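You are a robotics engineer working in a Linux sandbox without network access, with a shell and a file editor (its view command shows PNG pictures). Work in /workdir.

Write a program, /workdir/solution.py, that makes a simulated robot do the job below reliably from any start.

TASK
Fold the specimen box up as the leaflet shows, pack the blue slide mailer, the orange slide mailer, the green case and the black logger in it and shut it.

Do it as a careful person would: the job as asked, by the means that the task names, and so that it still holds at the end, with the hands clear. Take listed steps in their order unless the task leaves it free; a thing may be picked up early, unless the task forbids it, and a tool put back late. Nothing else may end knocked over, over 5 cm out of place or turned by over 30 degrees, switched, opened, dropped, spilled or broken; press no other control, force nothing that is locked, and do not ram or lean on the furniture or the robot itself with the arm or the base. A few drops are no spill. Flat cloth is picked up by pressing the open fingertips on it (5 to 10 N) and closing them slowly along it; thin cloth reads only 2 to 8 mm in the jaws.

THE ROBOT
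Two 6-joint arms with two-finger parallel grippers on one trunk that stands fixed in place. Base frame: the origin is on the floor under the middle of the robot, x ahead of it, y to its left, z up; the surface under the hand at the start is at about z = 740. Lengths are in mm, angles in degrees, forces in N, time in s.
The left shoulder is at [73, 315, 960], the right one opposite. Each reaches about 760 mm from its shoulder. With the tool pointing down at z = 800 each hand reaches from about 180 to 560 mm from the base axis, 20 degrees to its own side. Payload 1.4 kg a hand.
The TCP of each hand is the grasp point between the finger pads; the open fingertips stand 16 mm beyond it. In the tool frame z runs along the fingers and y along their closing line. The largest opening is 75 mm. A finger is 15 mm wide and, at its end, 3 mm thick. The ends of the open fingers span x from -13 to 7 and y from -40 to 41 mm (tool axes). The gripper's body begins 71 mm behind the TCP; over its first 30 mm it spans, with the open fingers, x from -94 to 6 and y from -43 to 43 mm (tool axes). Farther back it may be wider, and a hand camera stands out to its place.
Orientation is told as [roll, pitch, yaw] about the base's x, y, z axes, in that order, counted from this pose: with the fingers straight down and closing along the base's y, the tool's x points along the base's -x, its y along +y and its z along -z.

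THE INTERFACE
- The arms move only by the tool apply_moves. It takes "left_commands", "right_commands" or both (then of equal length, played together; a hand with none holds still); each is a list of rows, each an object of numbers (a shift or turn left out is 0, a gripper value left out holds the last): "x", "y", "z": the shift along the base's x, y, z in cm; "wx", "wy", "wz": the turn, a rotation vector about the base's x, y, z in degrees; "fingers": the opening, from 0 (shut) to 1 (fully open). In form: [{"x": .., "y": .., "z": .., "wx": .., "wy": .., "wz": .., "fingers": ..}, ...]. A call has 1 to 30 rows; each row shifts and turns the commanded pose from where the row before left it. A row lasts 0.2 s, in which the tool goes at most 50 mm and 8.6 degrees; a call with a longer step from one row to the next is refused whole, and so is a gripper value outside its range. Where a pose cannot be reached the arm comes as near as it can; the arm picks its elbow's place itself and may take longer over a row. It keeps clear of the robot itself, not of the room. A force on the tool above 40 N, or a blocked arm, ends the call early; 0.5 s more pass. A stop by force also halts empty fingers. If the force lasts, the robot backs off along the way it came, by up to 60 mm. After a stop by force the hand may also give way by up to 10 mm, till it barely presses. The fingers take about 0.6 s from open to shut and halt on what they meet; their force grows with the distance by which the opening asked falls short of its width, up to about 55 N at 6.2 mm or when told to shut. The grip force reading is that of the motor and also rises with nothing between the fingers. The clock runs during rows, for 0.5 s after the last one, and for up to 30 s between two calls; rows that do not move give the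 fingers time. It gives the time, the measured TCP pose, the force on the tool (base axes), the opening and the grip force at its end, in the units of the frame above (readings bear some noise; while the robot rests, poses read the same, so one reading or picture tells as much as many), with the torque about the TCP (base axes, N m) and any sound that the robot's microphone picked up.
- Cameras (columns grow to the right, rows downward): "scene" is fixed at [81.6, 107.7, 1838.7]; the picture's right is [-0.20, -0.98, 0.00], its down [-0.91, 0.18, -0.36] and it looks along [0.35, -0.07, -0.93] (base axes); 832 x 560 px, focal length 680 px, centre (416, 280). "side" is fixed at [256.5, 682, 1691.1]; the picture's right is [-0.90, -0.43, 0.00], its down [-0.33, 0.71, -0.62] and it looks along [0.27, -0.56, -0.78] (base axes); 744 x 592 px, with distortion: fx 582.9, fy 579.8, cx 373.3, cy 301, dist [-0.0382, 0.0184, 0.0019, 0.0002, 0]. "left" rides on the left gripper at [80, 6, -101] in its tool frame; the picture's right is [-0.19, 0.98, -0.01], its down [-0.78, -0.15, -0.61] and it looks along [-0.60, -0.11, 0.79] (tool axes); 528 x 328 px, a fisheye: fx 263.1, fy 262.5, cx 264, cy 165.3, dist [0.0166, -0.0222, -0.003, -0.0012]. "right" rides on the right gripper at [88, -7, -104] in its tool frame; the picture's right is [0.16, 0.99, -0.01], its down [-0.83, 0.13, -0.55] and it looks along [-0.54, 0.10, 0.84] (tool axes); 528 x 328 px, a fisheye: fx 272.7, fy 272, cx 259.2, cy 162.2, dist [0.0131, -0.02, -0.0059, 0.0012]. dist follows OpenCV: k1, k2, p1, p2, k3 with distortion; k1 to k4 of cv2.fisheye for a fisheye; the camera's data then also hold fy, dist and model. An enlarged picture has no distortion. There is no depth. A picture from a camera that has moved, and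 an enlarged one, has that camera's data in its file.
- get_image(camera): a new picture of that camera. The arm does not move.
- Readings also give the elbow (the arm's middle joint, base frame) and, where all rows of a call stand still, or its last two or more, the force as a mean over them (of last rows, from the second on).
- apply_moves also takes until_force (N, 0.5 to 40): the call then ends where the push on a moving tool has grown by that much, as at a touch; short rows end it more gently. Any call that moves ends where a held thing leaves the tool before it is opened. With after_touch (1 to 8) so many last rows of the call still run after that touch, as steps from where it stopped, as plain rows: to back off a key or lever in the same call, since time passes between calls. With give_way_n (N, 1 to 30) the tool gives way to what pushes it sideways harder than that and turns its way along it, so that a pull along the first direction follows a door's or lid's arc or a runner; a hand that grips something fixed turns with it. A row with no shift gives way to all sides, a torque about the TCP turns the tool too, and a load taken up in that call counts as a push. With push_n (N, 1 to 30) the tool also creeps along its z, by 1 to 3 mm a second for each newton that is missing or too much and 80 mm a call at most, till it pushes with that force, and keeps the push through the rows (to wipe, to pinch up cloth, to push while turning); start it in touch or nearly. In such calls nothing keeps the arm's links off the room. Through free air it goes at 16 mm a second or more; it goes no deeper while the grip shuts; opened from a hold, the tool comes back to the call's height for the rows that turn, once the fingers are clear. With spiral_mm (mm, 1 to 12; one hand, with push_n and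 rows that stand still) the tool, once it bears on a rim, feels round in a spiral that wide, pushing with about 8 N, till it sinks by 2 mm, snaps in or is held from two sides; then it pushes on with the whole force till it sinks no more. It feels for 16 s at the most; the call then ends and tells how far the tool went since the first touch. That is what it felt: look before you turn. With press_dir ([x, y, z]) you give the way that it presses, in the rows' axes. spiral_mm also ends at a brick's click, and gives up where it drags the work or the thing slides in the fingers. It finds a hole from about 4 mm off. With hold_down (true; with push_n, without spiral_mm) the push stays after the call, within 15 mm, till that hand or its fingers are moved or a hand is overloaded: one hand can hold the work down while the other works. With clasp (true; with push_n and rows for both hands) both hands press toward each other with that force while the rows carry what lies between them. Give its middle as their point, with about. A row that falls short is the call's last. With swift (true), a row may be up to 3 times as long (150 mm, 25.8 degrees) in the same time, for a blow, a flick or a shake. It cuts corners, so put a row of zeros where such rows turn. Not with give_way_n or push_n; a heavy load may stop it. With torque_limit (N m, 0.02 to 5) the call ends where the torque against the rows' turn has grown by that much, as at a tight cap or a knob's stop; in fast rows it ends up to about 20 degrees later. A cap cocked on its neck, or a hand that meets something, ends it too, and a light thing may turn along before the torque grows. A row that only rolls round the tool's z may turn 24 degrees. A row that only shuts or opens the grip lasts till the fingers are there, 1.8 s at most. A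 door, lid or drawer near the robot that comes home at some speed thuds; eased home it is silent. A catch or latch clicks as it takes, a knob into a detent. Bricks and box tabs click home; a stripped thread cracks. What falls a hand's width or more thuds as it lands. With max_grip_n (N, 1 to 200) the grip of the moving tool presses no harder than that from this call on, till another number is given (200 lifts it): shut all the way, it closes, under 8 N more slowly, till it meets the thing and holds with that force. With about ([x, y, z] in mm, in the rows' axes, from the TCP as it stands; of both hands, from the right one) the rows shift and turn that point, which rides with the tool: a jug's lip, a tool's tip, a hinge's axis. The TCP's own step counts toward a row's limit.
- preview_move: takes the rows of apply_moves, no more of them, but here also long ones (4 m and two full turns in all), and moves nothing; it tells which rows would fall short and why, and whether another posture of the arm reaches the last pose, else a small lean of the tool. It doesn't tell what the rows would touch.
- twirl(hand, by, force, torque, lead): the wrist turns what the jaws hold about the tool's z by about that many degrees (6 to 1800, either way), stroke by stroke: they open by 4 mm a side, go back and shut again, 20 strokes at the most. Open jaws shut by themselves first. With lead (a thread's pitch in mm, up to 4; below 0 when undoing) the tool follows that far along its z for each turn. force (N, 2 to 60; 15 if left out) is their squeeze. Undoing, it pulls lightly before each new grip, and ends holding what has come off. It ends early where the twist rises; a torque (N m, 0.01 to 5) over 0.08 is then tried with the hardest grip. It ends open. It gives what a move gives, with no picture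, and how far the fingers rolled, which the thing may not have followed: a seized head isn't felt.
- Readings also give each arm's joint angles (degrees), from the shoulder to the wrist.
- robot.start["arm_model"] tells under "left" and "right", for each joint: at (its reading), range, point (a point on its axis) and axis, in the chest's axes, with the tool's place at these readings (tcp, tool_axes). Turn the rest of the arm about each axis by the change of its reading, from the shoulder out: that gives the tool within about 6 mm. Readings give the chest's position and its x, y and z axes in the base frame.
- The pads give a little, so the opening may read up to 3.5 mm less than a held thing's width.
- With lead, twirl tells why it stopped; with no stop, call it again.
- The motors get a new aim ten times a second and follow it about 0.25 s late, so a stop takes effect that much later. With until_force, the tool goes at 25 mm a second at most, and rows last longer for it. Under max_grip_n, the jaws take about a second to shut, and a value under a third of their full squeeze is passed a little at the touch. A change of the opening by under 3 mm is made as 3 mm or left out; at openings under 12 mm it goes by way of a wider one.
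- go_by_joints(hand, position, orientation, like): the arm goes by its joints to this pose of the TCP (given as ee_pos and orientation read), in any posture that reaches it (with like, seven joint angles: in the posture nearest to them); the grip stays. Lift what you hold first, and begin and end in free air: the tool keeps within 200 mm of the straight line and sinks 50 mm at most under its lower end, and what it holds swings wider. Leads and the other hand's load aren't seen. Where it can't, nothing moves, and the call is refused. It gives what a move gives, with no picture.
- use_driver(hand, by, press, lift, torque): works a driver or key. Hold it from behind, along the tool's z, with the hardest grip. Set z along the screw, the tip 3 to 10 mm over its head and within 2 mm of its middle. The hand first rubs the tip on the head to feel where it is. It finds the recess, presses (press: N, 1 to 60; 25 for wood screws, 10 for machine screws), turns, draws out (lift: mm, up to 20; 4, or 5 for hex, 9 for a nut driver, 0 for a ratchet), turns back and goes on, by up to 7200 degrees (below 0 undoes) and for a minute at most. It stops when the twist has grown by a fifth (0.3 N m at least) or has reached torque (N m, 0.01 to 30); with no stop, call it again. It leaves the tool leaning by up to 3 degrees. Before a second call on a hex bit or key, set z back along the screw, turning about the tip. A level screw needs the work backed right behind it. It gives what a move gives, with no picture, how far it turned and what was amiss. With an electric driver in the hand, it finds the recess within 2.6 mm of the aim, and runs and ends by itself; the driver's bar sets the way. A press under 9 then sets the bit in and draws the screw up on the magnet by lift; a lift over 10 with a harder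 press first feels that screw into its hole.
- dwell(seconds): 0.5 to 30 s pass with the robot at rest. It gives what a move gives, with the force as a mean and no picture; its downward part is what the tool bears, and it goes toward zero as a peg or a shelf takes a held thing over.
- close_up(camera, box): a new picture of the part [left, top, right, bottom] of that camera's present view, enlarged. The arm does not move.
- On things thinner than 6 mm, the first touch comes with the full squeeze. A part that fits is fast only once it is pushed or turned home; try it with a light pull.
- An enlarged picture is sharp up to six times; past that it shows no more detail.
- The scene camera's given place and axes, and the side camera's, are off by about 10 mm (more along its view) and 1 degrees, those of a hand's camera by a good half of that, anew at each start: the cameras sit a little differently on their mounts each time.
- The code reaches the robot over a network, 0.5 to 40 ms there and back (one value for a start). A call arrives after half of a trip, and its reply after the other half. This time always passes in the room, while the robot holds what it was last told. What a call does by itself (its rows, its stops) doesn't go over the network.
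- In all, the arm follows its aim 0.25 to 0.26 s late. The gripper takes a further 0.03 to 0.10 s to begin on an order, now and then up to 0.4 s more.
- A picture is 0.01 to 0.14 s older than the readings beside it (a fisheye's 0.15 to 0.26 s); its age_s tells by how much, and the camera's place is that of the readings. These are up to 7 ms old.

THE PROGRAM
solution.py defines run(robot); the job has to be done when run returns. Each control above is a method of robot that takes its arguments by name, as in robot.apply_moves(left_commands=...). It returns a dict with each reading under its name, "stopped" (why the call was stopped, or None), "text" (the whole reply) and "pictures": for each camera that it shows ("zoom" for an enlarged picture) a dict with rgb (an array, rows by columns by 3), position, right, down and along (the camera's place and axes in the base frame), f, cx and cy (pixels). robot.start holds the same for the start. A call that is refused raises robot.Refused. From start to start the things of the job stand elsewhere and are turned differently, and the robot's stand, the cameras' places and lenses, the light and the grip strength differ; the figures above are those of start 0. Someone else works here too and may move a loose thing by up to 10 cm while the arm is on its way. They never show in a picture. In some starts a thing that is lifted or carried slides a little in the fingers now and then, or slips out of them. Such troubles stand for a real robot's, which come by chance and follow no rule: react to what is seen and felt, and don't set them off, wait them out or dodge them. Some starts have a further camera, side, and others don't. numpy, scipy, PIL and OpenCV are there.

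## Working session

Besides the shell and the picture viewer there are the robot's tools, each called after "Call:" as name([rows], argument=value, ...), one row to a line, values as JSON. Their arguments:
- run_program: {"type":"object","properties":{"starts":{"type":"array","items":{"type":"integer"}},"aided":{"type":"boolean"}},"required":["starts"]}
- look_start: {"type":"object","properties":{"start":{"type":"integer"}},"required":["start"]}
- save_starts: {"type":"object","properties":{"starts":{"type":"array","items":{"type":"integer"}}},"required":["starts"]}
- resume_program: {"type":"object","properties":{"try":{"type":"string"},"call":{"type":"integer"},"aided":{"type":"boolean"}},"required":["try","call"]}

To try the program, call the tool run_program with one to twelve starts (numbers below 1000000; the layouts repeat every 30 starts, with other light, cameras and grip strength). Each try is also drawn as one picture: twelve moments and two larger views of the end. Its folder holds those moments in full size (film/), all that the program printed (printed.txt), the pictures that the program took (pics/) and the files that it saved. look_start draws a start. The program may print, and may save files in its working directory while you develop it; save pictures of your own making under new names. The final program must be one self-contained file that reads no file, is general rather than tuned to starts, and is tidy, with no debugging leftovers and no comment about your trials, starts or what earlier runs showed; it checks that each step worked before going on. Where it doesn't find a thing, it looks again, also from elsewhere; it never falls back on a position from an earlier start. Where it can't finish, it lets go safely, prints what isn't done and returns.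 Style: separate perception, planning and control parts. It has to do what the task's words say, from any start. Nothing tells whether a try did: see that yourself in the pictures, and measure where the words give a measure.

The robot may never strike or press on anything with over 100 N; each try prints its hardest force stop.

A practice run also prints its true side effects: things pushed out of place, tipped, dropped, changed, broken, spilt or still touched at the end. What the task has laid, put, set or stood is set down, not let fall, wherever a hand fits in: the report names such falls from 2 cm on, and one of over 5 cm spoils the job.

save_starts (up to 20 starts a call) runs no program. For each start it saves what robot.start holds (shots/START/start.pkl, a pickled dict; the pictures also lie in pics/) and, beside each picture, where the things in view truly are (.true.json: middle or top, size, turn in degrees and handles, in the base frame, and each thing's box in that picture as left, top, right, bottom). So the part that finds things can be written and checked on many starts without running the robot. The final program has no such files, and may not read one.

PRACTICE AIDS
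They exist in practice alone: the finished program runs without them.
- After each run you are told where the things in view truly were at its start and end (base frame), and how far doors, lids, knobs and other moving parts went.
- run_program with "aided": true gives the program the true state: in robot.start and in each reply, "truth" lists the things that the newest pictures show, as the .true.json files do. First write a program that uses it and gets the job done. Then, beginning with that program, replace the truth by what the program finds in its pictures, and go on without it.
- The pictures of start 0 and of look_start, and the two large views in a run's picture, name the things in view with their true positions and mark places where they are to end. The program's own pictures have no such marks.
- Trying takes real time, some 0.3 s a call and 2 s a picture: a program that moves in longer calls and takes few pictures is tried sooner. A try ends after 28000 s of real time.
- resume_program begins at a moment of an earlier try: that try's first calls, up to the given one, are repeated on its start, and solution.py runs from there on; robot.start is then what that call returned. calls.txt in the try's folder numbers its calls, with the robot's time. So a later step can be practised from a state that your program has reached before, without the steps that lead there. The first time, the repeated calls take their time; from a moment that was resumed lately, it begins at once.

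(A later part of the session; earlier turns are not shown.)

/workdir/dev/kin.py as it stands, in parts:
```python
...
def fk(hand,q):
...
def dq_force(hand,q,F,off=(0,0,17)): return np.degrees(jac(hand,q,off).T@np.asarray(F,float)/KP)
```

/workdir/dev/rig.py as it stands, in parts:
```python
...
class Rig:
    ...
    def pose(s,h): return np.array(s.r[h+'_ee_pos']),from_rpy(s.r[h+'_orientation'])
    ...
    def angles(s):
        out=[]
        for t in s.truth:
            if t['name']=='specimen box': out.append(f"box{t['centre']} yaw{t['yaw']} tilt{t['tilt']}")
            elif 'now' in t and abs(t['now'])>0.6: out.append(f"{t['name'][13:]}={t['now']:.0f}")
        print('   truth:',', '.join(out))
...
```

```bash
cd /workdir; dev/o | sed 's/right back ear=1//; s/left [a-z ]*=[-0-9]*,*//g' | cut -c1-200 | head -70
```

```text
[2] hold l tip[34.5 65.9 -6.1] e[110.2 -50.3 81.3] F[-1.4 0.2 24.8] g0 box[449, -7, 741] yaw-7 tilt0, ,   
[4] down r tip[148.9 -58.3 -3.4] e[ 4.3 1.2 10.7] F[-1.2 -1.6 6.6] g74.8 
[5] touch r tip[140.8 -57.4 -4. ] e[30.8 2.5 13.8] F[3.8 0.2 2.2] g75 
[6] load r tip[116.2 -62.8 -4.7] e[91.9 0.3 16.4] F[ 7.9 -0.3 4.4] g75 box[439, 5, 741] yaw-14 tilt0, right side=1, ,  
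[7] a5 r tip[ 97.9 -57.8 -4. ] e[70.3 1.2 9.3] F[ 5.9 -1.3 2.5] g75 box[430, 18, 741] yaw-22 tilt0, right side=1, ,  
[8] a12 r tip[ 89.4 -62.4 -3. ] e[64.4 -4. 2.7] F[ 7.7 -2. 2.3] g75 box[428, 24, 741] yaw-25 tilt0, ,  
[9] a25 r tip[ 86.9 -70.3 -1.6] e[51.4 -7.4 1.1] F[ 4. -2.7 1.6] g75 box[427, 24, 741] yaw-25 tilt0, ,  
[10] a45 r tip[ 47.8 -71.7 1. ] e[29. 1.9 5. ] F[4.5 1. 0.5] g75 box[427, 25, 741] yaw-26 tilt0, ,   box[427, 25, 741] yaw-26 tilt0, right back ear=1,  
[13] down r tip[147.7 -58.7 -3.5] e[ 3. 1.1 10.4] F[-1.8 -0.3 1.5] g74.8 
[14] touch r tip[140.3 -57.6 -4. ] e[30.3 2.3 13.9] F[2. 1. 0.9] g75 
[15] load r tip[107.7 -57.4 -4.3] e[61.4 3.6 19.6] F[ 4. -1.3 4.9] g75 box[427, 25, 741] yaw-26 tilt0, ,  
[16] a5 r tip[ 92.6 -57.4 -3.6] e[42. -0.7 10.6] F[ 0.9 -0.3 3.8] g75 box[427, 25, 741] yaw-26 tilt0, ,  
[17] a12 r tip[ 90.9 -57.6 -1.7] e[41.5 -3. 2.6] F[ 7. -0.6 0.6] g75 box[427, 25, 741] yaw-26 tilt0, ,  
[18] a25 r tip[ 78.9 -64.8 0.4] e[24.4 -6.1 0.7] F[ 0.2 -0.1 0.8] g75 box[427, 25, 741] yaw-26 tilt0, ,  
[19] a45 r tip[ 48.7 -68.1 1.2] e[11.7 -0.3 0.5] F[2. 0.2 0.9] g75 box[427, 25, 741] yaw-26 tilt0, ,   box[427, 25, 741] yaw-26 tilt0, right back ear=1,  
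[22] down r tip[149.3 -61.9 -3.1] e[ 4.7 -2.3 10.8] F[1.6 0.1 4.9] g74.8 
[23] touch r tip[141.5 -60.3 -4.8] e[31.6 -0.4 13.1] F[-1.4 -1.2 3.8] g75 
[24] load r tip[121.7 -59.4 -4.2] e[50.4 -0.2 17.1] F[ 3.7 -0.8 3.2] g75 box[427, 25, 741] yaw-26 tilt0, ,  
[25] a5 r tip[100.2 -58.4 -3.5] e[24.4 -3.7 7.7] F[ 1.8 -1. 1.2] g75 box[427, 25, 741] yaw-26 tilt0, ,  
[26] a12 r tip[ 92. -57.8 -1. ] e[17.5 -6. -0.5] F[ 0.7 -1.1 -0.2] g75 box[427, 25, 741] yaw-26 tilt0, ,  
[27] a25 r tip[ 79.3 -57.6 0.8] e[ 4.1 -2.7 -4.4] F[-1.7 -0.6 0.9] g75 box[427, 25, 741] yaw-26 tilt0, ,  
[28] a45 r tip[ 56.5 -66.7 4.5] e[-0. -4.3 -3.6] F[-1.4 -0.2 0.2] g75 box[427, 25, 741] yaw-26 tilt0, ,   box[427, 25, 741] yaw-26 tilt0, right back ear=1,  
65.61268067359924
```

```bash
cd /workdir
grep -h "\] a[0-9]\|back" runs/015_start0/out.txt | sed -n 9,40p | sed 's/.*\] \(a[0-9]*\|back\) .*dq\(\[[^]]*\]\).*/\1 \2/'; grep -h "dq" runs/016_start0/out.txt | grep "open\|under" | sed 's/.*dq\(\[[^]]*\]\).*/\1/'; python3 - <<'E'
import pickle,sys; sys.path.insert(0,'dev')
r=pickle.load(open('shots/0/start.pkl','rb')); print(r.keys())
E
```

```text
a40 [ 1.   1.5  1.4  3.3 -1.6  1.2]
back [ 0.3 -3.   0.4  1.9  0.9 -0.1]
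   truth: box[462.0, -14.0, 741.0] yaw-5.0 tilt0, right back ear=1
a0 [ 0.7 -0.1  0.7  0.   0.1  0.5]
   truth: box[463.0, -14.0, 741.0] yaw-5.0 tilt0, right back ear=1
a10 [ 0.3  0.1  0.6 -0.6 -0.1  0.5]
   truth: box[463.0, -14.0, 741.0] yaw-5.0 tilt0, right back ear=1
a20 [ 0.3  0.2  0.5 -0.5 -0.1  0.1]
   truth: box[463.0, -14.0, 741.0] yaw-5.0 tilt0, right back ear=1
a30 [ 0.5  0.1  0.4 -0.1  0.3  0.4]
   truth: box[463.0, -14.0, 741.0] yaw-5.0 tilt0, right back ear=1
a40 [0.6 0.2 0.1 0.3 0.4 0.4]
   truth: box[463.0, -14.0, 741.0] yaw-5.0 tilt0, right back ear=1
a50 [ 0.5  0.3  0.2 -0.1  0.5  0.3]
   truth: box[463.0, -14.0, 741.0] yaw-5.0 tilt0, right back ear=1
a60 [ 0.6  0.3  0.5 -0.4  0.7  0.3]
   truth: box[463.0, -14.0, 741.0] yaw-5.0 tilt0, right back ear=1
a70 [0.4 0.1 0.2 0.1 0.6 0.2]
   truth: box[463.0, -14.0, 741.0] yaw-5.0 tilt0, right back ear=1
back [ 0.4 -1.2  0.1  0.5  0.9  0. ]
   truth: box[463.0, -14.0, 741.0] yaw-5.0 tilt0, right back ear=1
a10 [ 0.3 -0.1  0.5  0.   0.4  0.4]
   truth: box[463.0, -14.0, 741.0] yaw-5.0 tilt0, right back ear=1
a20 [ 0.4 -0.   0.4  0.3  0.3  0.2]
   truth: box[463.0, -14.0, 741.0] yaw-5.0 tilt0, right back ear=1
a30 [ 0.6  0.1  0.5 -0.   0.3  0.2]
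   truth: box[463.0, -14.0, 741.0] yaw-5.0 tilt0, right back ear=1
a40 [ 0.2 -0.   0.6 -0.1  0.   0.1]
   truth: box[463.0, -14.0, 741.0] yaw-5.0 tilt0, right back ear=1
a50 [ 0.5 -0.   0.7 -0.3  0.5  0.3]
   truth: box[463.0, -14.0, 741.0] yaw-5.0 tilt0, right back ear=1
a60 [ 0.3 -0.1  0.7 -0.2  0.2  0. ]
[ 0.2 -0.  -0.1  0.7  0.4  0.4]
[ 0.  -0.1 -0.1  0.3 -0.   0.4]
[-0.   0.2 -0.4  0.9 -0.2  0.2]
[ 0.1  0.6 -0.2  0.2 -0.   0.5]
[ 0.1  0.3 -0.2  1.2 -1.3  0.6]
dict_keys(['stopped', 'text', 'clock', 'left_ee_pos', 'left_orientation', 'left_contact_force', 'left_ft_torque', 'left_grip_width', 'left_grasp_force', 'left_joint angles', 'left_elbow', 'right_ee_pos', 'right_orientation', 'right_contact_force', 'right_ft_torque', 'right_grip_width', 'right_grasp_force', 'right_joint angles', 'right_elbow', 'chest position', 'chest axes', 'pictures', 'arm_model'])
```

```bash
mkdir -p /workdir/src; cd /workdir/src; cat > a_geometry.py <<'E'
"""Folds the specimen box, packs the four items into it and shuts it.

Parts: geometry (arm and box models), perception, planning, control and the job itself.
Lengths are in mm, angles in degrees, forces in N.
"""
from collections import namedtuple

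import cv2
import numpy as np
from scipy.ndimage import map_coordinates
from scipy.optimize import least_squares

# ======================================================================================
# Geometry: vectors, arm model
# ======================================================================================

HANDS = ('left', 'right')
SIDE = {'left': 1, 'right': -1}
U, V, W = np.eye(3)
TIP = np.array([0, 0, 17.0])                    # end of the shut fingers, tool frame
WRIST = np.array([-44.0, 0, -166.3])            # wrist centre, tool frame
UPPER_ARM, FOREARM, WRIST_LINK, ELBOW_CRANK = 264.0, 252.2, 74.0, 13.76
JOINT_LOW = np.array([-148, -88, 2, -88, 2, -118.0])
JOINT_HIGH = np.array([173, 118, 175, 88, 178, 118.0])
JOINT_STIFFNESS = np.array([80, 80, 80, 10, 10, 10.0])      # N m / rad
FULL_OPENING = 75.0


class Trouble(Exception):
    """A step of the job did not work."""


def vec(*values):
    return np.array(values, float)


def unit(v):
    return np.asarray(v, float) / np.linalg.norm(v)


def cross(a, b):
    return np.array([a[1] * b[2] - a[2] * b[1], a[2] * b[0] - a[0] * b[2], a[0] * b[1] - a[1] * b[0]])


def sin(degrees):
    return np.sin(np.radians(degrees))


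def cos(degrees):
    return np.cos(np.radians(degrees))


def heading(v):
    return np.degrees(np.arctan2(v[1], v[0]))


def wrap(degrees):
    return (degrees + 180) % 360 - 180


def rot(turn):
    """Rotation matrix of a rotation vector."""
    return cv2.Rodrigues(np.radians(np.asarray(turn, float)))[0]


def turn_of(R):
    """Rotation vector of a rotation matrix."""
    return np.degrees(cv2.Rodrigues(np.ascontiguousarray(R))[0].ravel())


def tool_axes(along, camera):
    """Tool orientation with the fingers along a direction and the camera toward another."""
    z = unit(along)
    x = unit(camera - z * (camera @ z))
    return np.stack([x, cross(z, x), z], 1)


def read_pose(reply, hand):
    roll, pitch, yaw = reply[hand + '_orientation']
    R = rot(yaw * W) @ rot(pitch * V) @ rot(roll * U) @ np.diag([-1.0, 1, -1])
    return np.array(reply[hand + '_ee_pos'], float), R


def shoulder(hand):
    return vec(60, 300 * SIDE[hand], 960)


def inverse(hand, p, R):
    """Joint angles of a TCP pose, and how much room they leave (below 0: out of reach)."""
    s = SIDE[hand]
    d = p + R @ WRIST - shoulder(hand)
    azimuth = heading(d)
    out, across = vec(cos(azimuth), sin(azimuth), 0), vec(-sin(azimuth), cos(azimuth), 0)
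    z = R[:, 2]
    pitch = (np.degrees(np.arctan2(z @ out, z[2])) + 30) % 360 - 30
    a, b = np.hypot(d[0], d[1]) - 20 - WRIST_LINK * sin(pitch), d[2] - WRIST_LINK * cos(pitch)
    span = np.hypot(a, b)
    bend = np.degrees(np.arccos(np.clip((span ** 2 - UPPER_ARM ** 2 - FOREARM ** 2) / (2 * UPPER_ARM * FOREARM), -1, 1)))
    q2 = np.degrees(np.arctan2(a, b) - np.arctan2(FOREARM * sin(bend), UPPER_ARM + FOREARM * cos(bend)))
    q3 = bend + ELBOW_CRANK
    q5 = 90 + s * np.degrees(np.arcsin(np.clip(z @ across, -1, 1)))
    t = R.T @ (sin(pitch) * W - cos(pitch) * out)
    q = vec(-s * azimuth, q2, q3, pitch - q2 - q3, q5, -s * np.degrees(np.arctan2(t[1], -t[0])))
    return q, min((q - JOINT_LOW).min(), (JOINT_HIGH - q).min(), (UPPER_ARM + FOREARM - span) / 2)


Chain = namedtuple('Chain', 'p R points axes')


def forward(hand, q):
    """TCP pose, and a point and the axis of every joint."""
    s = SIDE[hand]
    out = vec(cos(q[0]), -s * sin(q[0]), 0)
    across = cross(W, out)

    def toward(pitch):
        return sin(pitch) * out + cos(pitch) * W

    pitch = q[1] + q[2] + q[3]
    root = shoulder(hand) + 20 * out
    elbow = root + UPPER_ARM * toward(q[1])
    cuff = elbow + FOREARM * toward(q[1] + q[2] - ELBOW_CRANK)
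    wrist = cuff + WRIST_LINK * toward(pitch)
    z = sin(q[4]) * toward(pitch) - s * cos(q[4]) * across
    swing = toward(pitch - 90)
    x = -cos(q[5]) * swing + s * sin(q[5]) * cross(z, swing)
    R = np.stack([x, cross(z, x), z], 1)
    points = np.array([shoulder(hand), root, elbow, cuff, wrist, wrist])
    axes = np.array([-s * W, across, across, across, s * swing, -s * z])
    return Chain(wrist - R @ WRIST, R, points, axes)


class Aim(namedtuple('Aim', 'p R force torque')):
    """Where a tool truly is to be, and the force and torque (about the TCP) that it is to exert."""

    @staticmethod
    def of(point, R, at=TIP, force=(0, 0, 0)):
        """The tool's point `at` lies at `point` and exerts `force`."""
        force = np.asarray(force, float)
        return Aim(point - R @ at, R, force, cross(R @ at, force))

    def point(self, at=TIP):
        return self.p + self.R @ at

    def shifted(self, shift):
        return self._replace(p=self.p + shift)

    def backed(self, distance):
        return self.pushing((0, 0, 0)).shifted(-distance * self.R[:, 2])

    def pushing(self, force, at=TIP):
        return Aim.of(self.point(at), self.R, at, force)

    def blend(self, other, k):
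        R = rot(k * turn_of(other.R @ self.R.T)) @ self.R
        return Aim(self.p + k * (other.p - self.p), R, self.force + k * (other.force - self.force),
                   self.torque + k * (other.torque - self.torque))


def load_deflection(hand, q, aim):
    """How far the soft joints must be commanded past `q` to exert the aim's load."""
    chain = forward(hand, q)
    moments = np.cross(chain.p - chain.points, aim.force) + aim.torque
    return np.degrees((moments * chain.axes).sum(1) / 1000 / JOINT_STIFFNESS)


# ======================================================================================
# Geometry: box model
#
# Box frame: origin in the middle of the base, v toward the lid, w up, and u across, away from
# the robot in the working pose. The box is symmetric, so this frame may be a mirrored one.
# ======================================================================================

CARD = 1.5                                      # half the card's thickness
Panel = namedtuple('Panel', 'parent hinge out outline')
SLOTS = [np.array([(31.8, -77.2), (31.8, -72.5), (69, -72.5), (69, -77.2)]) * (s, 1) for s in (1, -1)]


def build_panels():
    def symmetric(*half):
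        return np.array(list(half) + [(-u, v) for u, v in half[::-1]], float)

    panels = {
        'base': Panel(None, 0 * U, U, symmetric((91.5, -81.5), (91.5, 81.5))),
        'front': Panel('base', -81.55 * V, -V, symmetric((92.8, -132.6), (92.8, -87.5), (91.5, -81.5))),
        'ridge': Panel('front', -132.6 * V, -V, symmetric((88.1, -139.4), (88.4, -132.6))),
        'inner': Panel('ridge', -139.4 * V, -V, symmetric(
            (32.7, -188.6), (35, -191.6), (65.7, -191.6), (68, -188.6), (85.5, -188.6), (88.1, -139.4))),
        'back': Panel('base', 81.55 * V, V, symmetric((91.5, 81.5), (91.4, 132.5))),
        'lid': Panel('back', 132.5 * V, V, symmetric((87.1, 132.5), (87.1, 139), (87.1, 279.2), (87.1, 285.5))),
        'flap': Panel('lid', 285.5 * V, V, symmetric((81, 285.5), (70.2, 328))),
    }
    side = np.array([(91.5, -78.1), (142.3, -78.1), (142.3, 78.1), (91.5, 78.1)])
    ear = np.array([(94.9, 78.1), (140.2, 78.1), (140.2, 117.5), (130.1, 137.2), (94.9, 137.2)])
    wing = np.array([(87.1, 139), (96.2, 141.6), (103.2, 146.3), (112, 155.4), (121.3, 169.7), (129.4, 186.2),
                     (129.4, 262), (87.1, 279.2)])
    for name, s in (('far', 1), ('near', -1)):
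        panels[name + ' side'] = Panel('base', 91.5 * s * U, s * U, side * (s, 1))
        panels[name + ' front ear'] = Panel(name + ' side', vec(91.5 * s, -78.1, 0), -V, ear * (s, -1))
        panels[name + ' back ear'] = Panel(name + ' side', vec(91.5 * s, 78.1, 0), V, ear * (s, 1))
        panels[name + ' wing'] = Panel('lid', 87.1 * s * U, s * U, wing * (s, 1))
    return panels


PANELS = build_panels()


class Box:
    """The pose of the box's base and the fold angle of every other panel."""

    def __init__(self, R, t, angles=None):
        self.R, self.t = R, t
        self.angles = dict.fromkeys(PANELS, 0.0) if angles is None else angles
        self._frames = {'base': (R, t)}

    def frame(self, name):
        """Map from the flat blank to the room for the points of a panel."""
        if name not in self._frames:
            panel = PANELS[name]
            R, t = self.frame(panel.parent)
            fold = rot(self.angles[name] * cross(panel.out, W))
            self._frames[name] = R @ fold, t + R @ (panel.hinge - fold @ panel.hinge)
        return self._frames[name]

    def point(self, flat, name='base'):
        R, t = self.frame(name)
        return np.asarray(flat, float) @ R.T + t

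    def way(self, flat, name='base'):
        return np.asarray(flat, float) @ self.frame(name)[0].T

    def local(self, point):
        return (point - self.t) @ self.R

    def folded(self, angles):
        return Box(self.R, self.t, {**self.angles, **angles})

    def moved(self, shift=0.0, turn=(0, 0, 0), about=None):
        """Turned about a point of the room (its own middle if none is given), then shifted."""
        about, R = self.t if about is None else about, rot(turn)
        return Box(R @ self.R, about + R @ (self.t - about) + shift, self.angles)

    def tipped(self, name, angle):
        """Turned about the crease of a panel that stays where it is, till that crease has this angle."""
        R, t = self.frame(name)
        flat = Box(np.eye(3), np.zeros(3), {**self.angles, name: angle})
        R1, t1 = flat.frame(name)
        return Box(R @ R1.T, t - R @ R1.T @ t1, flat.angles)

    def aim(self, point, along, camera, name='base', force=(0, 0, 0), at=TIP):
        """An aim told in the flat coordinates of a panel."""
        R = tool_axes(self.way(along, name), self.way(camera, name))
        return Aim.of(self.point(point, name), R, at, self.way(force, name))
E
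cat > /workdir/dev/t1.py <<'E'
import sys; sys.path[:0]=['/workdir/dev','/workdir/src']
import kin, a_geometry as G, numpy as np
rng=np.random.default_rng(0)
for h in G.HANDS:
  for i in range(3):
    q=np.array([30,30,100,10,80,20.])+rng.normal(0,15,6)
    p,R,_=kin.fk(h,q); c=G.forward(h,q); F=rng.normal(0,5,3)
    a=G.Aim.of(c.p+c.R@G.TIP,c.R,force=F)
    print(abs(p-c.p).max().round(6),abs(R-c.R).max().round(6),abs(G.inverse(h,p,R)[0]-q).max().round(6),abs(G.load_deflection(h,q,a)-kin.dq_force(h,q,F)).max().round(3))
b=G.Box(np.eye(3),np.zeros(3)).folded({k:90 for k in G.PANELS})
print(b.point([0,328,0],'flap'),b.point([50,-191.6,0],'inner'),b.point([130,137,0],'far back ear'),b.point([-129,262,0],'near wing'))
E
python3 /workdir/dev/t1.py
```

```text
0.0 0.0 0.0 0.001
0.0 0.0 0.0 0.0
0.0 0.0 0.0 0.0
0.0 0.0 0.0 0.0
0.0 0.0 0.0 0.0
0.0 0.0 0.0 0.0
[  0.   -71.45   8.45] [ 50.   -74.75  -1.15] [32.6 78.1 38.5] [-87.1  -47.95   9.05]
```

```bash
cd /workdir/src; cat > c_clearance.py <<'E'
# ======================================================================================
# Planning: clearances and paths through free air
# ======================================================================================

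# Capsules (link, one end, other end, radius). Links: upper arm, forearm, wrist, hand, two fingers.
CAPSULES = [(0, (0, 0, 0), (264, 0, 0), 45), (1, (0, 0, 0), (15, 0, 55), 50), (1, (30, 0, 55), (252, 0, 0), 36),
            (2, (0, -15, 0), (0, 15, 0), 36), (2, (74, 0, 45), (74, 0, 75), 36), (2, (25, 0, 45), (50, 0, 70), 32),
            (3, (-44, 0, -166), (-44, 0, -95), 33), (3, (-80, 26, -76), (-8, 26, -76), 21),
            (3, (-80, -26, -76), (-8, -26, -76), 21), (3, (-14, 0, -115), (85, 0, -113), 10),
            (3, (95, 0, -112), (96, 0, -111), 22)]
CAPSULES += [(link, *c) for link in (4, 5) for c in (
    ((0, 2, 14), (0, 12, -55), 8), ((-10, 3, 5), (-50, 10, -45), 8), ((-85, 10, -60), (0, 15, -58), 15))]
CAPSULE_LINK = np.array([c[0] for c in CAPSULES])
CAPSULE_ENDS = np.array([c[1:3] for c in CAPSULES], float)
CAPSULE_RADIUS = np.array([c[3] for c in CAPSULES], float)
FINGERS_FROM = 11
PLATE_MIDDLE, PLATE_HALF = vec(40, 0, 853), vec(122, 427, 42)       # the plate that carries the arms


def finger_skin():
    """Points on one finger, its pad at y = 0."""
    points = []
    for depth in np.arange(0, 55, 4.0):
        back, front, thick = -6 - 0.94 * depth, 6 + 0.1 * depth, 3 + 0.3 * depth
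        points += [(x, y, 17 - depth) for x in np.linspace(back, front, 4) for y in (0, thick)]
    return np.array(points)


FINGER_SKIN = finger_skin()


def link_frames(hand, q, opening):
    chain = forward(hand, q)
    joints, across = chain.points[1:5], chain.axes[1]
    origins, frames = list(joints[:3]), []
    for a, b in zip(joints, joints[1:]):
        x = unit(b - a)
        frames.append(np.stack([x, across, cross(x, across)], 1))
    half = chain.R[:, 1] * opening / 2
    origins += [chain.p, chain.p + half, chain.p - half]
    frames += [chain.R, chain.R, chain.R * vec(1, -1, 1)]
    return np.array(origins), np.array(frames)


class Posture:
    """The space that an arm takes up."""

    def __init__(self, hand, q, opening):
        origins, frames = link_frames(hand, q, opening)
        self.ends = origins[CAPSULE_LINK, None] + np.einsum('kij,knj->kni', frames[CAPSULE_LINK], CAPSULE_ENDS)
        self.fingers = np.vstack([FINGER_SKIN @ frames[k].T + origins[k] for k in (4, 5)])

    def balls(self, fine=False):
        """Centres and radii of balls that fill the arm; with `fine`, the fingers' true skin is used."""
        keep = np.arange(len(CAPSULES)) > 1
        if fine:
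            keep[FINGERS_FROM:] = False
            keep[[-1, -4]] = True
        a, b = self.ends[keep, 0], self.ends[keep, 1]
        centres = (a + (b - a) * np.linspace(0, 1, 7)[:, None, None]).reshape(-1, 3)
        radii = np.tile(CAPSULE_RADIUS[keep], 7)
        if fine:
            return np.vstack([centres, self.fingers]), np.r_[radii, np.zeros(len(self.fingers))]
        return centres, radii

    def gap_to_arm(self, other):
        a, c = self.ends[:, None, 0], other.ends[None, :, 0]
        d1, d2, r = self.ends[:, None, 1] - a, other.ends[None, :, 1] - c, a - c
        l1, l2, b = (d1 * d1).sum(-1), (d2 * d2).sum(-1), (d1 * d2).sum(-1)
        r1, r2 = (d1 * r).sum(-1), (d2 * r).sum(-1)
        s = np.clip((b * r2 - r1 * l2) / np.maximum(l1 * l2 - b * b, 1e-9), 0, 1)
        t = np.clip((b * s + r2) / l2, 0, 1)
        s = np.clip((b * t - r1) / l1, 0, 1)
        distance = np.linalg.norm(r + d1 * s[..., None] - d2 * t[..., None], axis=-1)
        return (distance - CAPSULE_RADIUS[:, None] - CAPSULE_RADIUS).min()

    def gap_to_block(self, middle, half, R=np.eye(3), fine=False):
        centres, radii = self.balls(fine)
        beyond = np.abs((centres - middle) @ R) - half
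        return (np.linalg.norm(np.maximum(beyond, 0), axis=1) + np.minimum(beyond.max(1), 0) - radii).min()

    def gap_to_plate(self):
        return self.gap_to_block(PLATE_MIDDLE, PLATE_HALF)

    def gap_to_level(self, height):
        centres, radii = self.balls(fine=True)
        return (centres[:, 2] - radii).min() - height

    def gap_to_panel(self, box, name):
        low, high = PANELS[name].outline.min(0), PANELS[name].outline.max(0)
        middle = box.point([*(low + high) / 2, 0], name)
        return self.gap_to_block(middle, vec(*(high - low) / 2, CARD), box.frame(name)[0], fine=True)

    def gap_to_box(self, box, but=()):
        return min(self.gap_to_panel(box, name) for name in PANELS if name not in but)
E
cat > e_control.py <<'E'
# ======================================================================================
# Control
# ======================================================================================

FRICTION_LAG = vec(0.35, 0.3, 0.35, 0.35, 0.4, 0.3)     # how far each joint trails its command
ROW_SHIFT, ROW_TURN, ROWS_PER_CALL = 45.0, 8.0, 30


class Arm:
    """Turns true aims into commands for one soft, slightly misread arm."""

    def __init__(self, hand, reply):
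        self.hand = hand
        self.offsets = np.zeros(6)              # true joint angles minus read ones
        self.opening = reply[hand + '_grip_width']
        self.rebase(reply)

    def rebase(self, reply):
        """Takes the place where the arm stands as its aim."""
        self.sent = read_pose(reply, self.hand)
        self.lead = np.zeros(6)
        self.q = self.joints(reply)
        self.aim = Aim.of(*forward(self.hand, self.q)[:2], at=np.zeros(3))

    def joints(self, reply):
        return inverse(self.hand, *read_pose(reply, self.hand))[0] + self.offsets

    def command(self, aim):
        """The commanded pose that brings the tool to an aim."""
        q, room = inverse(self.hand, aim.p, aim.R)
        if room < 0:
            raise Trouble(f'the {self.hand} hand cannot reach {aim.point().round()}')
        self.lead = np.clip(self.lead + 1.5 * (q - self.q), -FRICTION_LAG, FRICTION_LAG)
        self.q, self.aim = q, aim
        return forward(self.hand, q + load_deflection(self.hand, q, aim) + self.lead - self.offsets)[:2]

    def row(self, p, R):
        shift, turn = (p - self.sent[0]) / 10, turn_of(R @ self.sent[1].T)
        self.sent = p, R
        return dict(zip(('x', 'y', 'z', 'wx', 'wy', 'wz'), map(float, (*shift, *turn))))

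    def posture(self):
        return Posture(self.hand, self.q, self.opening)


class Arms:
    """Moves both arms along aims and keeps the newest readings."""

    def __init__(self, robot):
        self.robot, self.reply = robot, robot.start
        self.arm = {hand: Arm(hand, self.reply) for hand in HANDS}

    def call(self, control, **arguments):
        reply = getattr(self.robot, control)(**arguments)
        if 'left_ee_pos' in reply:
            self.reply = reply
        return reply

    def aim(self, hand):
        return self.arm[hand].aim

    def where(self, hand):
        """Where the tool truly is."""
        return Aim.of(*forward(hand, self.arm[hand].joints(self.reply))[:2], at=np.zeros(3))

    def width(self, hand):
        return self.reply[hand + '_grip_width']

    def force(self, hand):
        return np.array(self.reply[hand + '_contact_force'], float)

    def wait(self, seconds):
        while seconds > 0:
            self.call('dwell', seconds=float(np.clip(seconds, 0.5, 30)))
            seconds -= 30

    def grip(self, hand, opening, rest=4, **options):
        self.move({hand: []}, {hand: opening}, rest=rest, **options)

    def move(self, paths, openings=None, speed=100.0, turning=35.0, rest=1, **options):
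        """Plays lists of aims, the hands' k-th aims together. An opening is a number, or a list with one per aim."""
        rows = {hand: [] for hand in paths}
        widths = {}
        for hand, width in (openings or {}).items():
            if np.ndim(width):
                widths[hand] = list(width)
            else:
                self.arm[hand].opening = width
        for k in range(max(len(path) for path in paths.values())):
            legs = {hand: (self.aim(hand), path[k] if k < len(path) else self.aim(hand)) for hand, path in paths.items()}
            ramps = {hand: (self.arm[hand].opening, w[min(k, len(w) - 1)]) for hand, w in widths.items()}
            steps = max(self._steps(a, b, speed, turning) for a, b in legs.values())
            for i in range(1, steps + 1):
                for hand, (a, b) in ramps.items():
                    self.arm[hand].opening = a + (b - a) * i / steps
                self._add_rows(rows, {hand: a.blend(b, i / steps) for hand, (a, b) in legs.items()})
        for hand in rows:
            rows[hand] += [{'fingers': float(self.arm[hand].opening / FULL_OPENING)}] * rest
        self._send(rows, options)

    @staticmethod
    def _steps(a, b, speed, turning):
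        seconds = max(np.linalg.norm(b.point() - a.point()) / speed, np.linalg.norm(turn_of(b.R @ a.R.T)) / turning,
                      np.linalg.norm(b.force - a.force) / 15)
        return max(1, int(np.ceil(seconds / 0.2 - 0.1)))

    def _add_rows(self, rows, aims):
        legs = {hand: (self.arm[hand].sent, self.arm[hand].command(aim)) for hand, aim in aims.items()}
        parts = max(max(np.linalg.norm(p1 - p0) / ROW_SHIFT, np.linalg.norm(turn_of(R1 @ R0.T)) / ROW_TURN)
                    for (p0, R0), (p1, R1) in legs.values())
        parts = max(1, int(np.ceil(parts)))
        for hand, ((p0, R0), (p1, R1)) in legs.items():
            arm = self.arm[hand]
            for k in np.arange(1, parts + 1) / parts:
                row = arm.row(p0 + k * (p1 - p0), rot(k * turn_of(R1 @ R0.T)) @ R0)
                rows[hand].append({**row, 'fingers': float(arm.opening / FULL_OPENING)})

    def _send(self, rows, options):
        count = len(next(iter(rows.values())))
        for i in range(0, count, ROWS_PER_CALL):
            commands = {hand + '_commands': part[i:i + ROWS_PER_CALL] for hand, part in rows.items()}
            reply = self.call('apply_moves', **commands, **options)
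            if reply['stopped'] or 'out of reach' in reply['text']:
                for hand in rows:
                    self.arm[hand].rebase(reply)
                raise Trouble('a move ended early: ' + (reply['stopped'] or 'out of reach'))
E
cat > /workdir/dev/lib.py <<'E'
"""loads all src parts into one namespace"""
import glob
for _f in sorted(glob.glob('/workdir/src/*.py')): exec(compile(open(_f).read(),_f,'exec'),globals())
np.set_printoptions(precision=1,suppress=True,linewidth=200)
E
cat > /workdir/dev/dry.py <<'E'
from lib import *
import pickle
def start_reply(s=0):
    return pickle.load(open(f'/workdir/shots/{s}/start.pkl','rb'))
def boxblend(a,b,k):
    if a is b: return a
    w=turn_of(b.R@a.R.T); R=rot(w)
    if np.linalg.norm(w)<3: t=a.t+k*(b.t-a.t)
    else:
        ax=unit(w); d=b.t-R@a.t; dp=d-ax*(ax@d); c=np.linalg.lstsq(np.eye(3)-R,dp,rcond=1e-6)[0]; t=c+rot(k*w)@(a.t-c)+k*ax*(ax@d)
    return Box(rot(k*w)@a.R,t,{n:a.angles[n]+k*(b.angles[n]-a.angles[n]) for n in PANELS})
class DryArms(Arms):
    """kinematic check only"""
    def __init__(s,reply):
        class R: start=reply
        super().__init__(R); s.trace=[]; s.pend=[]; s.frames=[]; s.verbose=True
    def call(s,c,**k): return s.reply
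    def where(s,h): return s.aim(h)
    def width(s,h): return max(s.arm[h].opening,2)
    def _add_rows(s,rows,aims):
        for h,a in aims.items():
            arm=s.arm[h]; arm.q,room=inverse(h,a.p,a.R); arm.aim=a; arm.room=room
        s.trace.append({h:(a.q,a.opening,getattr(a,'room',99)) for h,a in s.arm.items()})
    def move(s,*a,**k):
        s.flush(); s.before=s.job.box; super().move(*a,**k)
    def _send(s,rows,o):
        import inspect
        f=[x for x in inspect.stack()[2:] if x.function not in('move','grip','travel','<lambda>')]
        s.tag=f'{f[0].function}:{f[0].lineno}'+(f'<{f[1].function}:{f[1].lineno}' if len(f)>1 else ''); s.hands=list(rows)
        s.trace.append({h:(a.q,a.opening,getattr(a,'room',99)) for h,a in s.arm.items()})
    def flush(s):
        T=s.trace; s.trace=[]
        if not T: return
        m={}
        def low(k,v,x=''):
            if v<m.get(k,(1e9,))[0]: m[k]=(v,x)
        for i,t in enumerate(T):
            b=boxblend(s.before,s.job.box,min(1,(i+1)/max(1,len(T)-1))); P={h:Posture(h,q,o) for h,(q,o,_) in t.items()}
            low('arms',P['left'].gap_to_arm(P['right'])-5)
            for h in HANDS:
                if h in s.hands:
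                    low(h[0]+' room',t[h][2]-5,str(t[h][0].round())); low(h[0]+' plate',P[h].gap_to_plate()-10)
                    c,r=P[h].balls(True); low(h[0]+' table',(c[:,2]-r)[r>0].min()-s.job.table-8)
                c,r=P[h].balls(True); far=np.r_[np.ones((r>0).sum(),bool),np.tile(FINGER_SKIN[:,2]<-15,2)]
                for n in PANELS:
                    lo,hi=PANELS[n].outline.min(0),PANELS[n].outline.max(0); mid=b.point([*(lo+hi)/2,0],n)
                    be=np.abs((c-mid)@b.frame(n)[0])-vec(*(hi-lo)/2,CARD); d=np.linalg.norm(np.maximum(be,0),axis=1)+np.minimum(be.max(1),0)-r
                    low(f'{h[0]} {n}',d[far].min()-3,'body' if r[far][d[far].argmin()]>0 else 'fing')
        bad={k:v for k,v in m.items() if v[0]<0}
        s.frames.append((s.tag,T[-1],s.job.box))
        if bad: print(len(s.frames)-1,s.tag,'|',', '.join(f'{k} {v[0]:.0f} {v[1]}' for k,v in bad.items()))
def draw(frames,path='/workdir/pics/m.png',cols=4,S=0.62):
    ims=[]
    for tag,t,b in frames:
        im=np.full((660,430,3),255,np.uint8)
        for k,f in enumerate((lambda P:np.stack([215-P[...,1]*S,330-(P[...,0]-130)*S],-1),lambda P:np.stack([215-P[...,1]*S,650-(P[...,2]-730)*S],-1))):
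            for h,col in(('left',(200,120,0)),('right',(0,120,220))):
                P=Posture(h,*t[h][:2]); ov=im.copy()
                for e,r in list(zip(P.ends,CAPSULE_RADIUS))[2:FINGERS_FROM]: a,c=f(e).astype(int); cv2.line(ov,tuple(a),tuple(c),col,int(2*r*S))
                for g in np.split(P.fingers,2): cv2.fillConvexPoly(ov,cv2.convexHull(f(g).astype(np.int32)),(40,40,40))
                im=cv2.addWeighted(im,.6,ov,.4,0)
            for n,p in PANELS.items(): cv2.polylines(im,[f(b.point(np.c_[p.outline,np.zeros(len(p.outline))],n)).astype(np.int32)],True,(0,130,0),1,cv2.LINE_AA)
        cv2.line(im,(0,311),(430,311),(0,0,255),1); cv2.putText(im,tag,(4,12),0,.45,(0,0,0)); ims.append(im)
    while len(ims)%cols: ims.append(0*im+255)
    cv2.imwrite(path,np.vstack([np.hstack(ims[i:i+cols]) for i in range(0,len(ims),cols)]))
E
```

```text
(no output)
```

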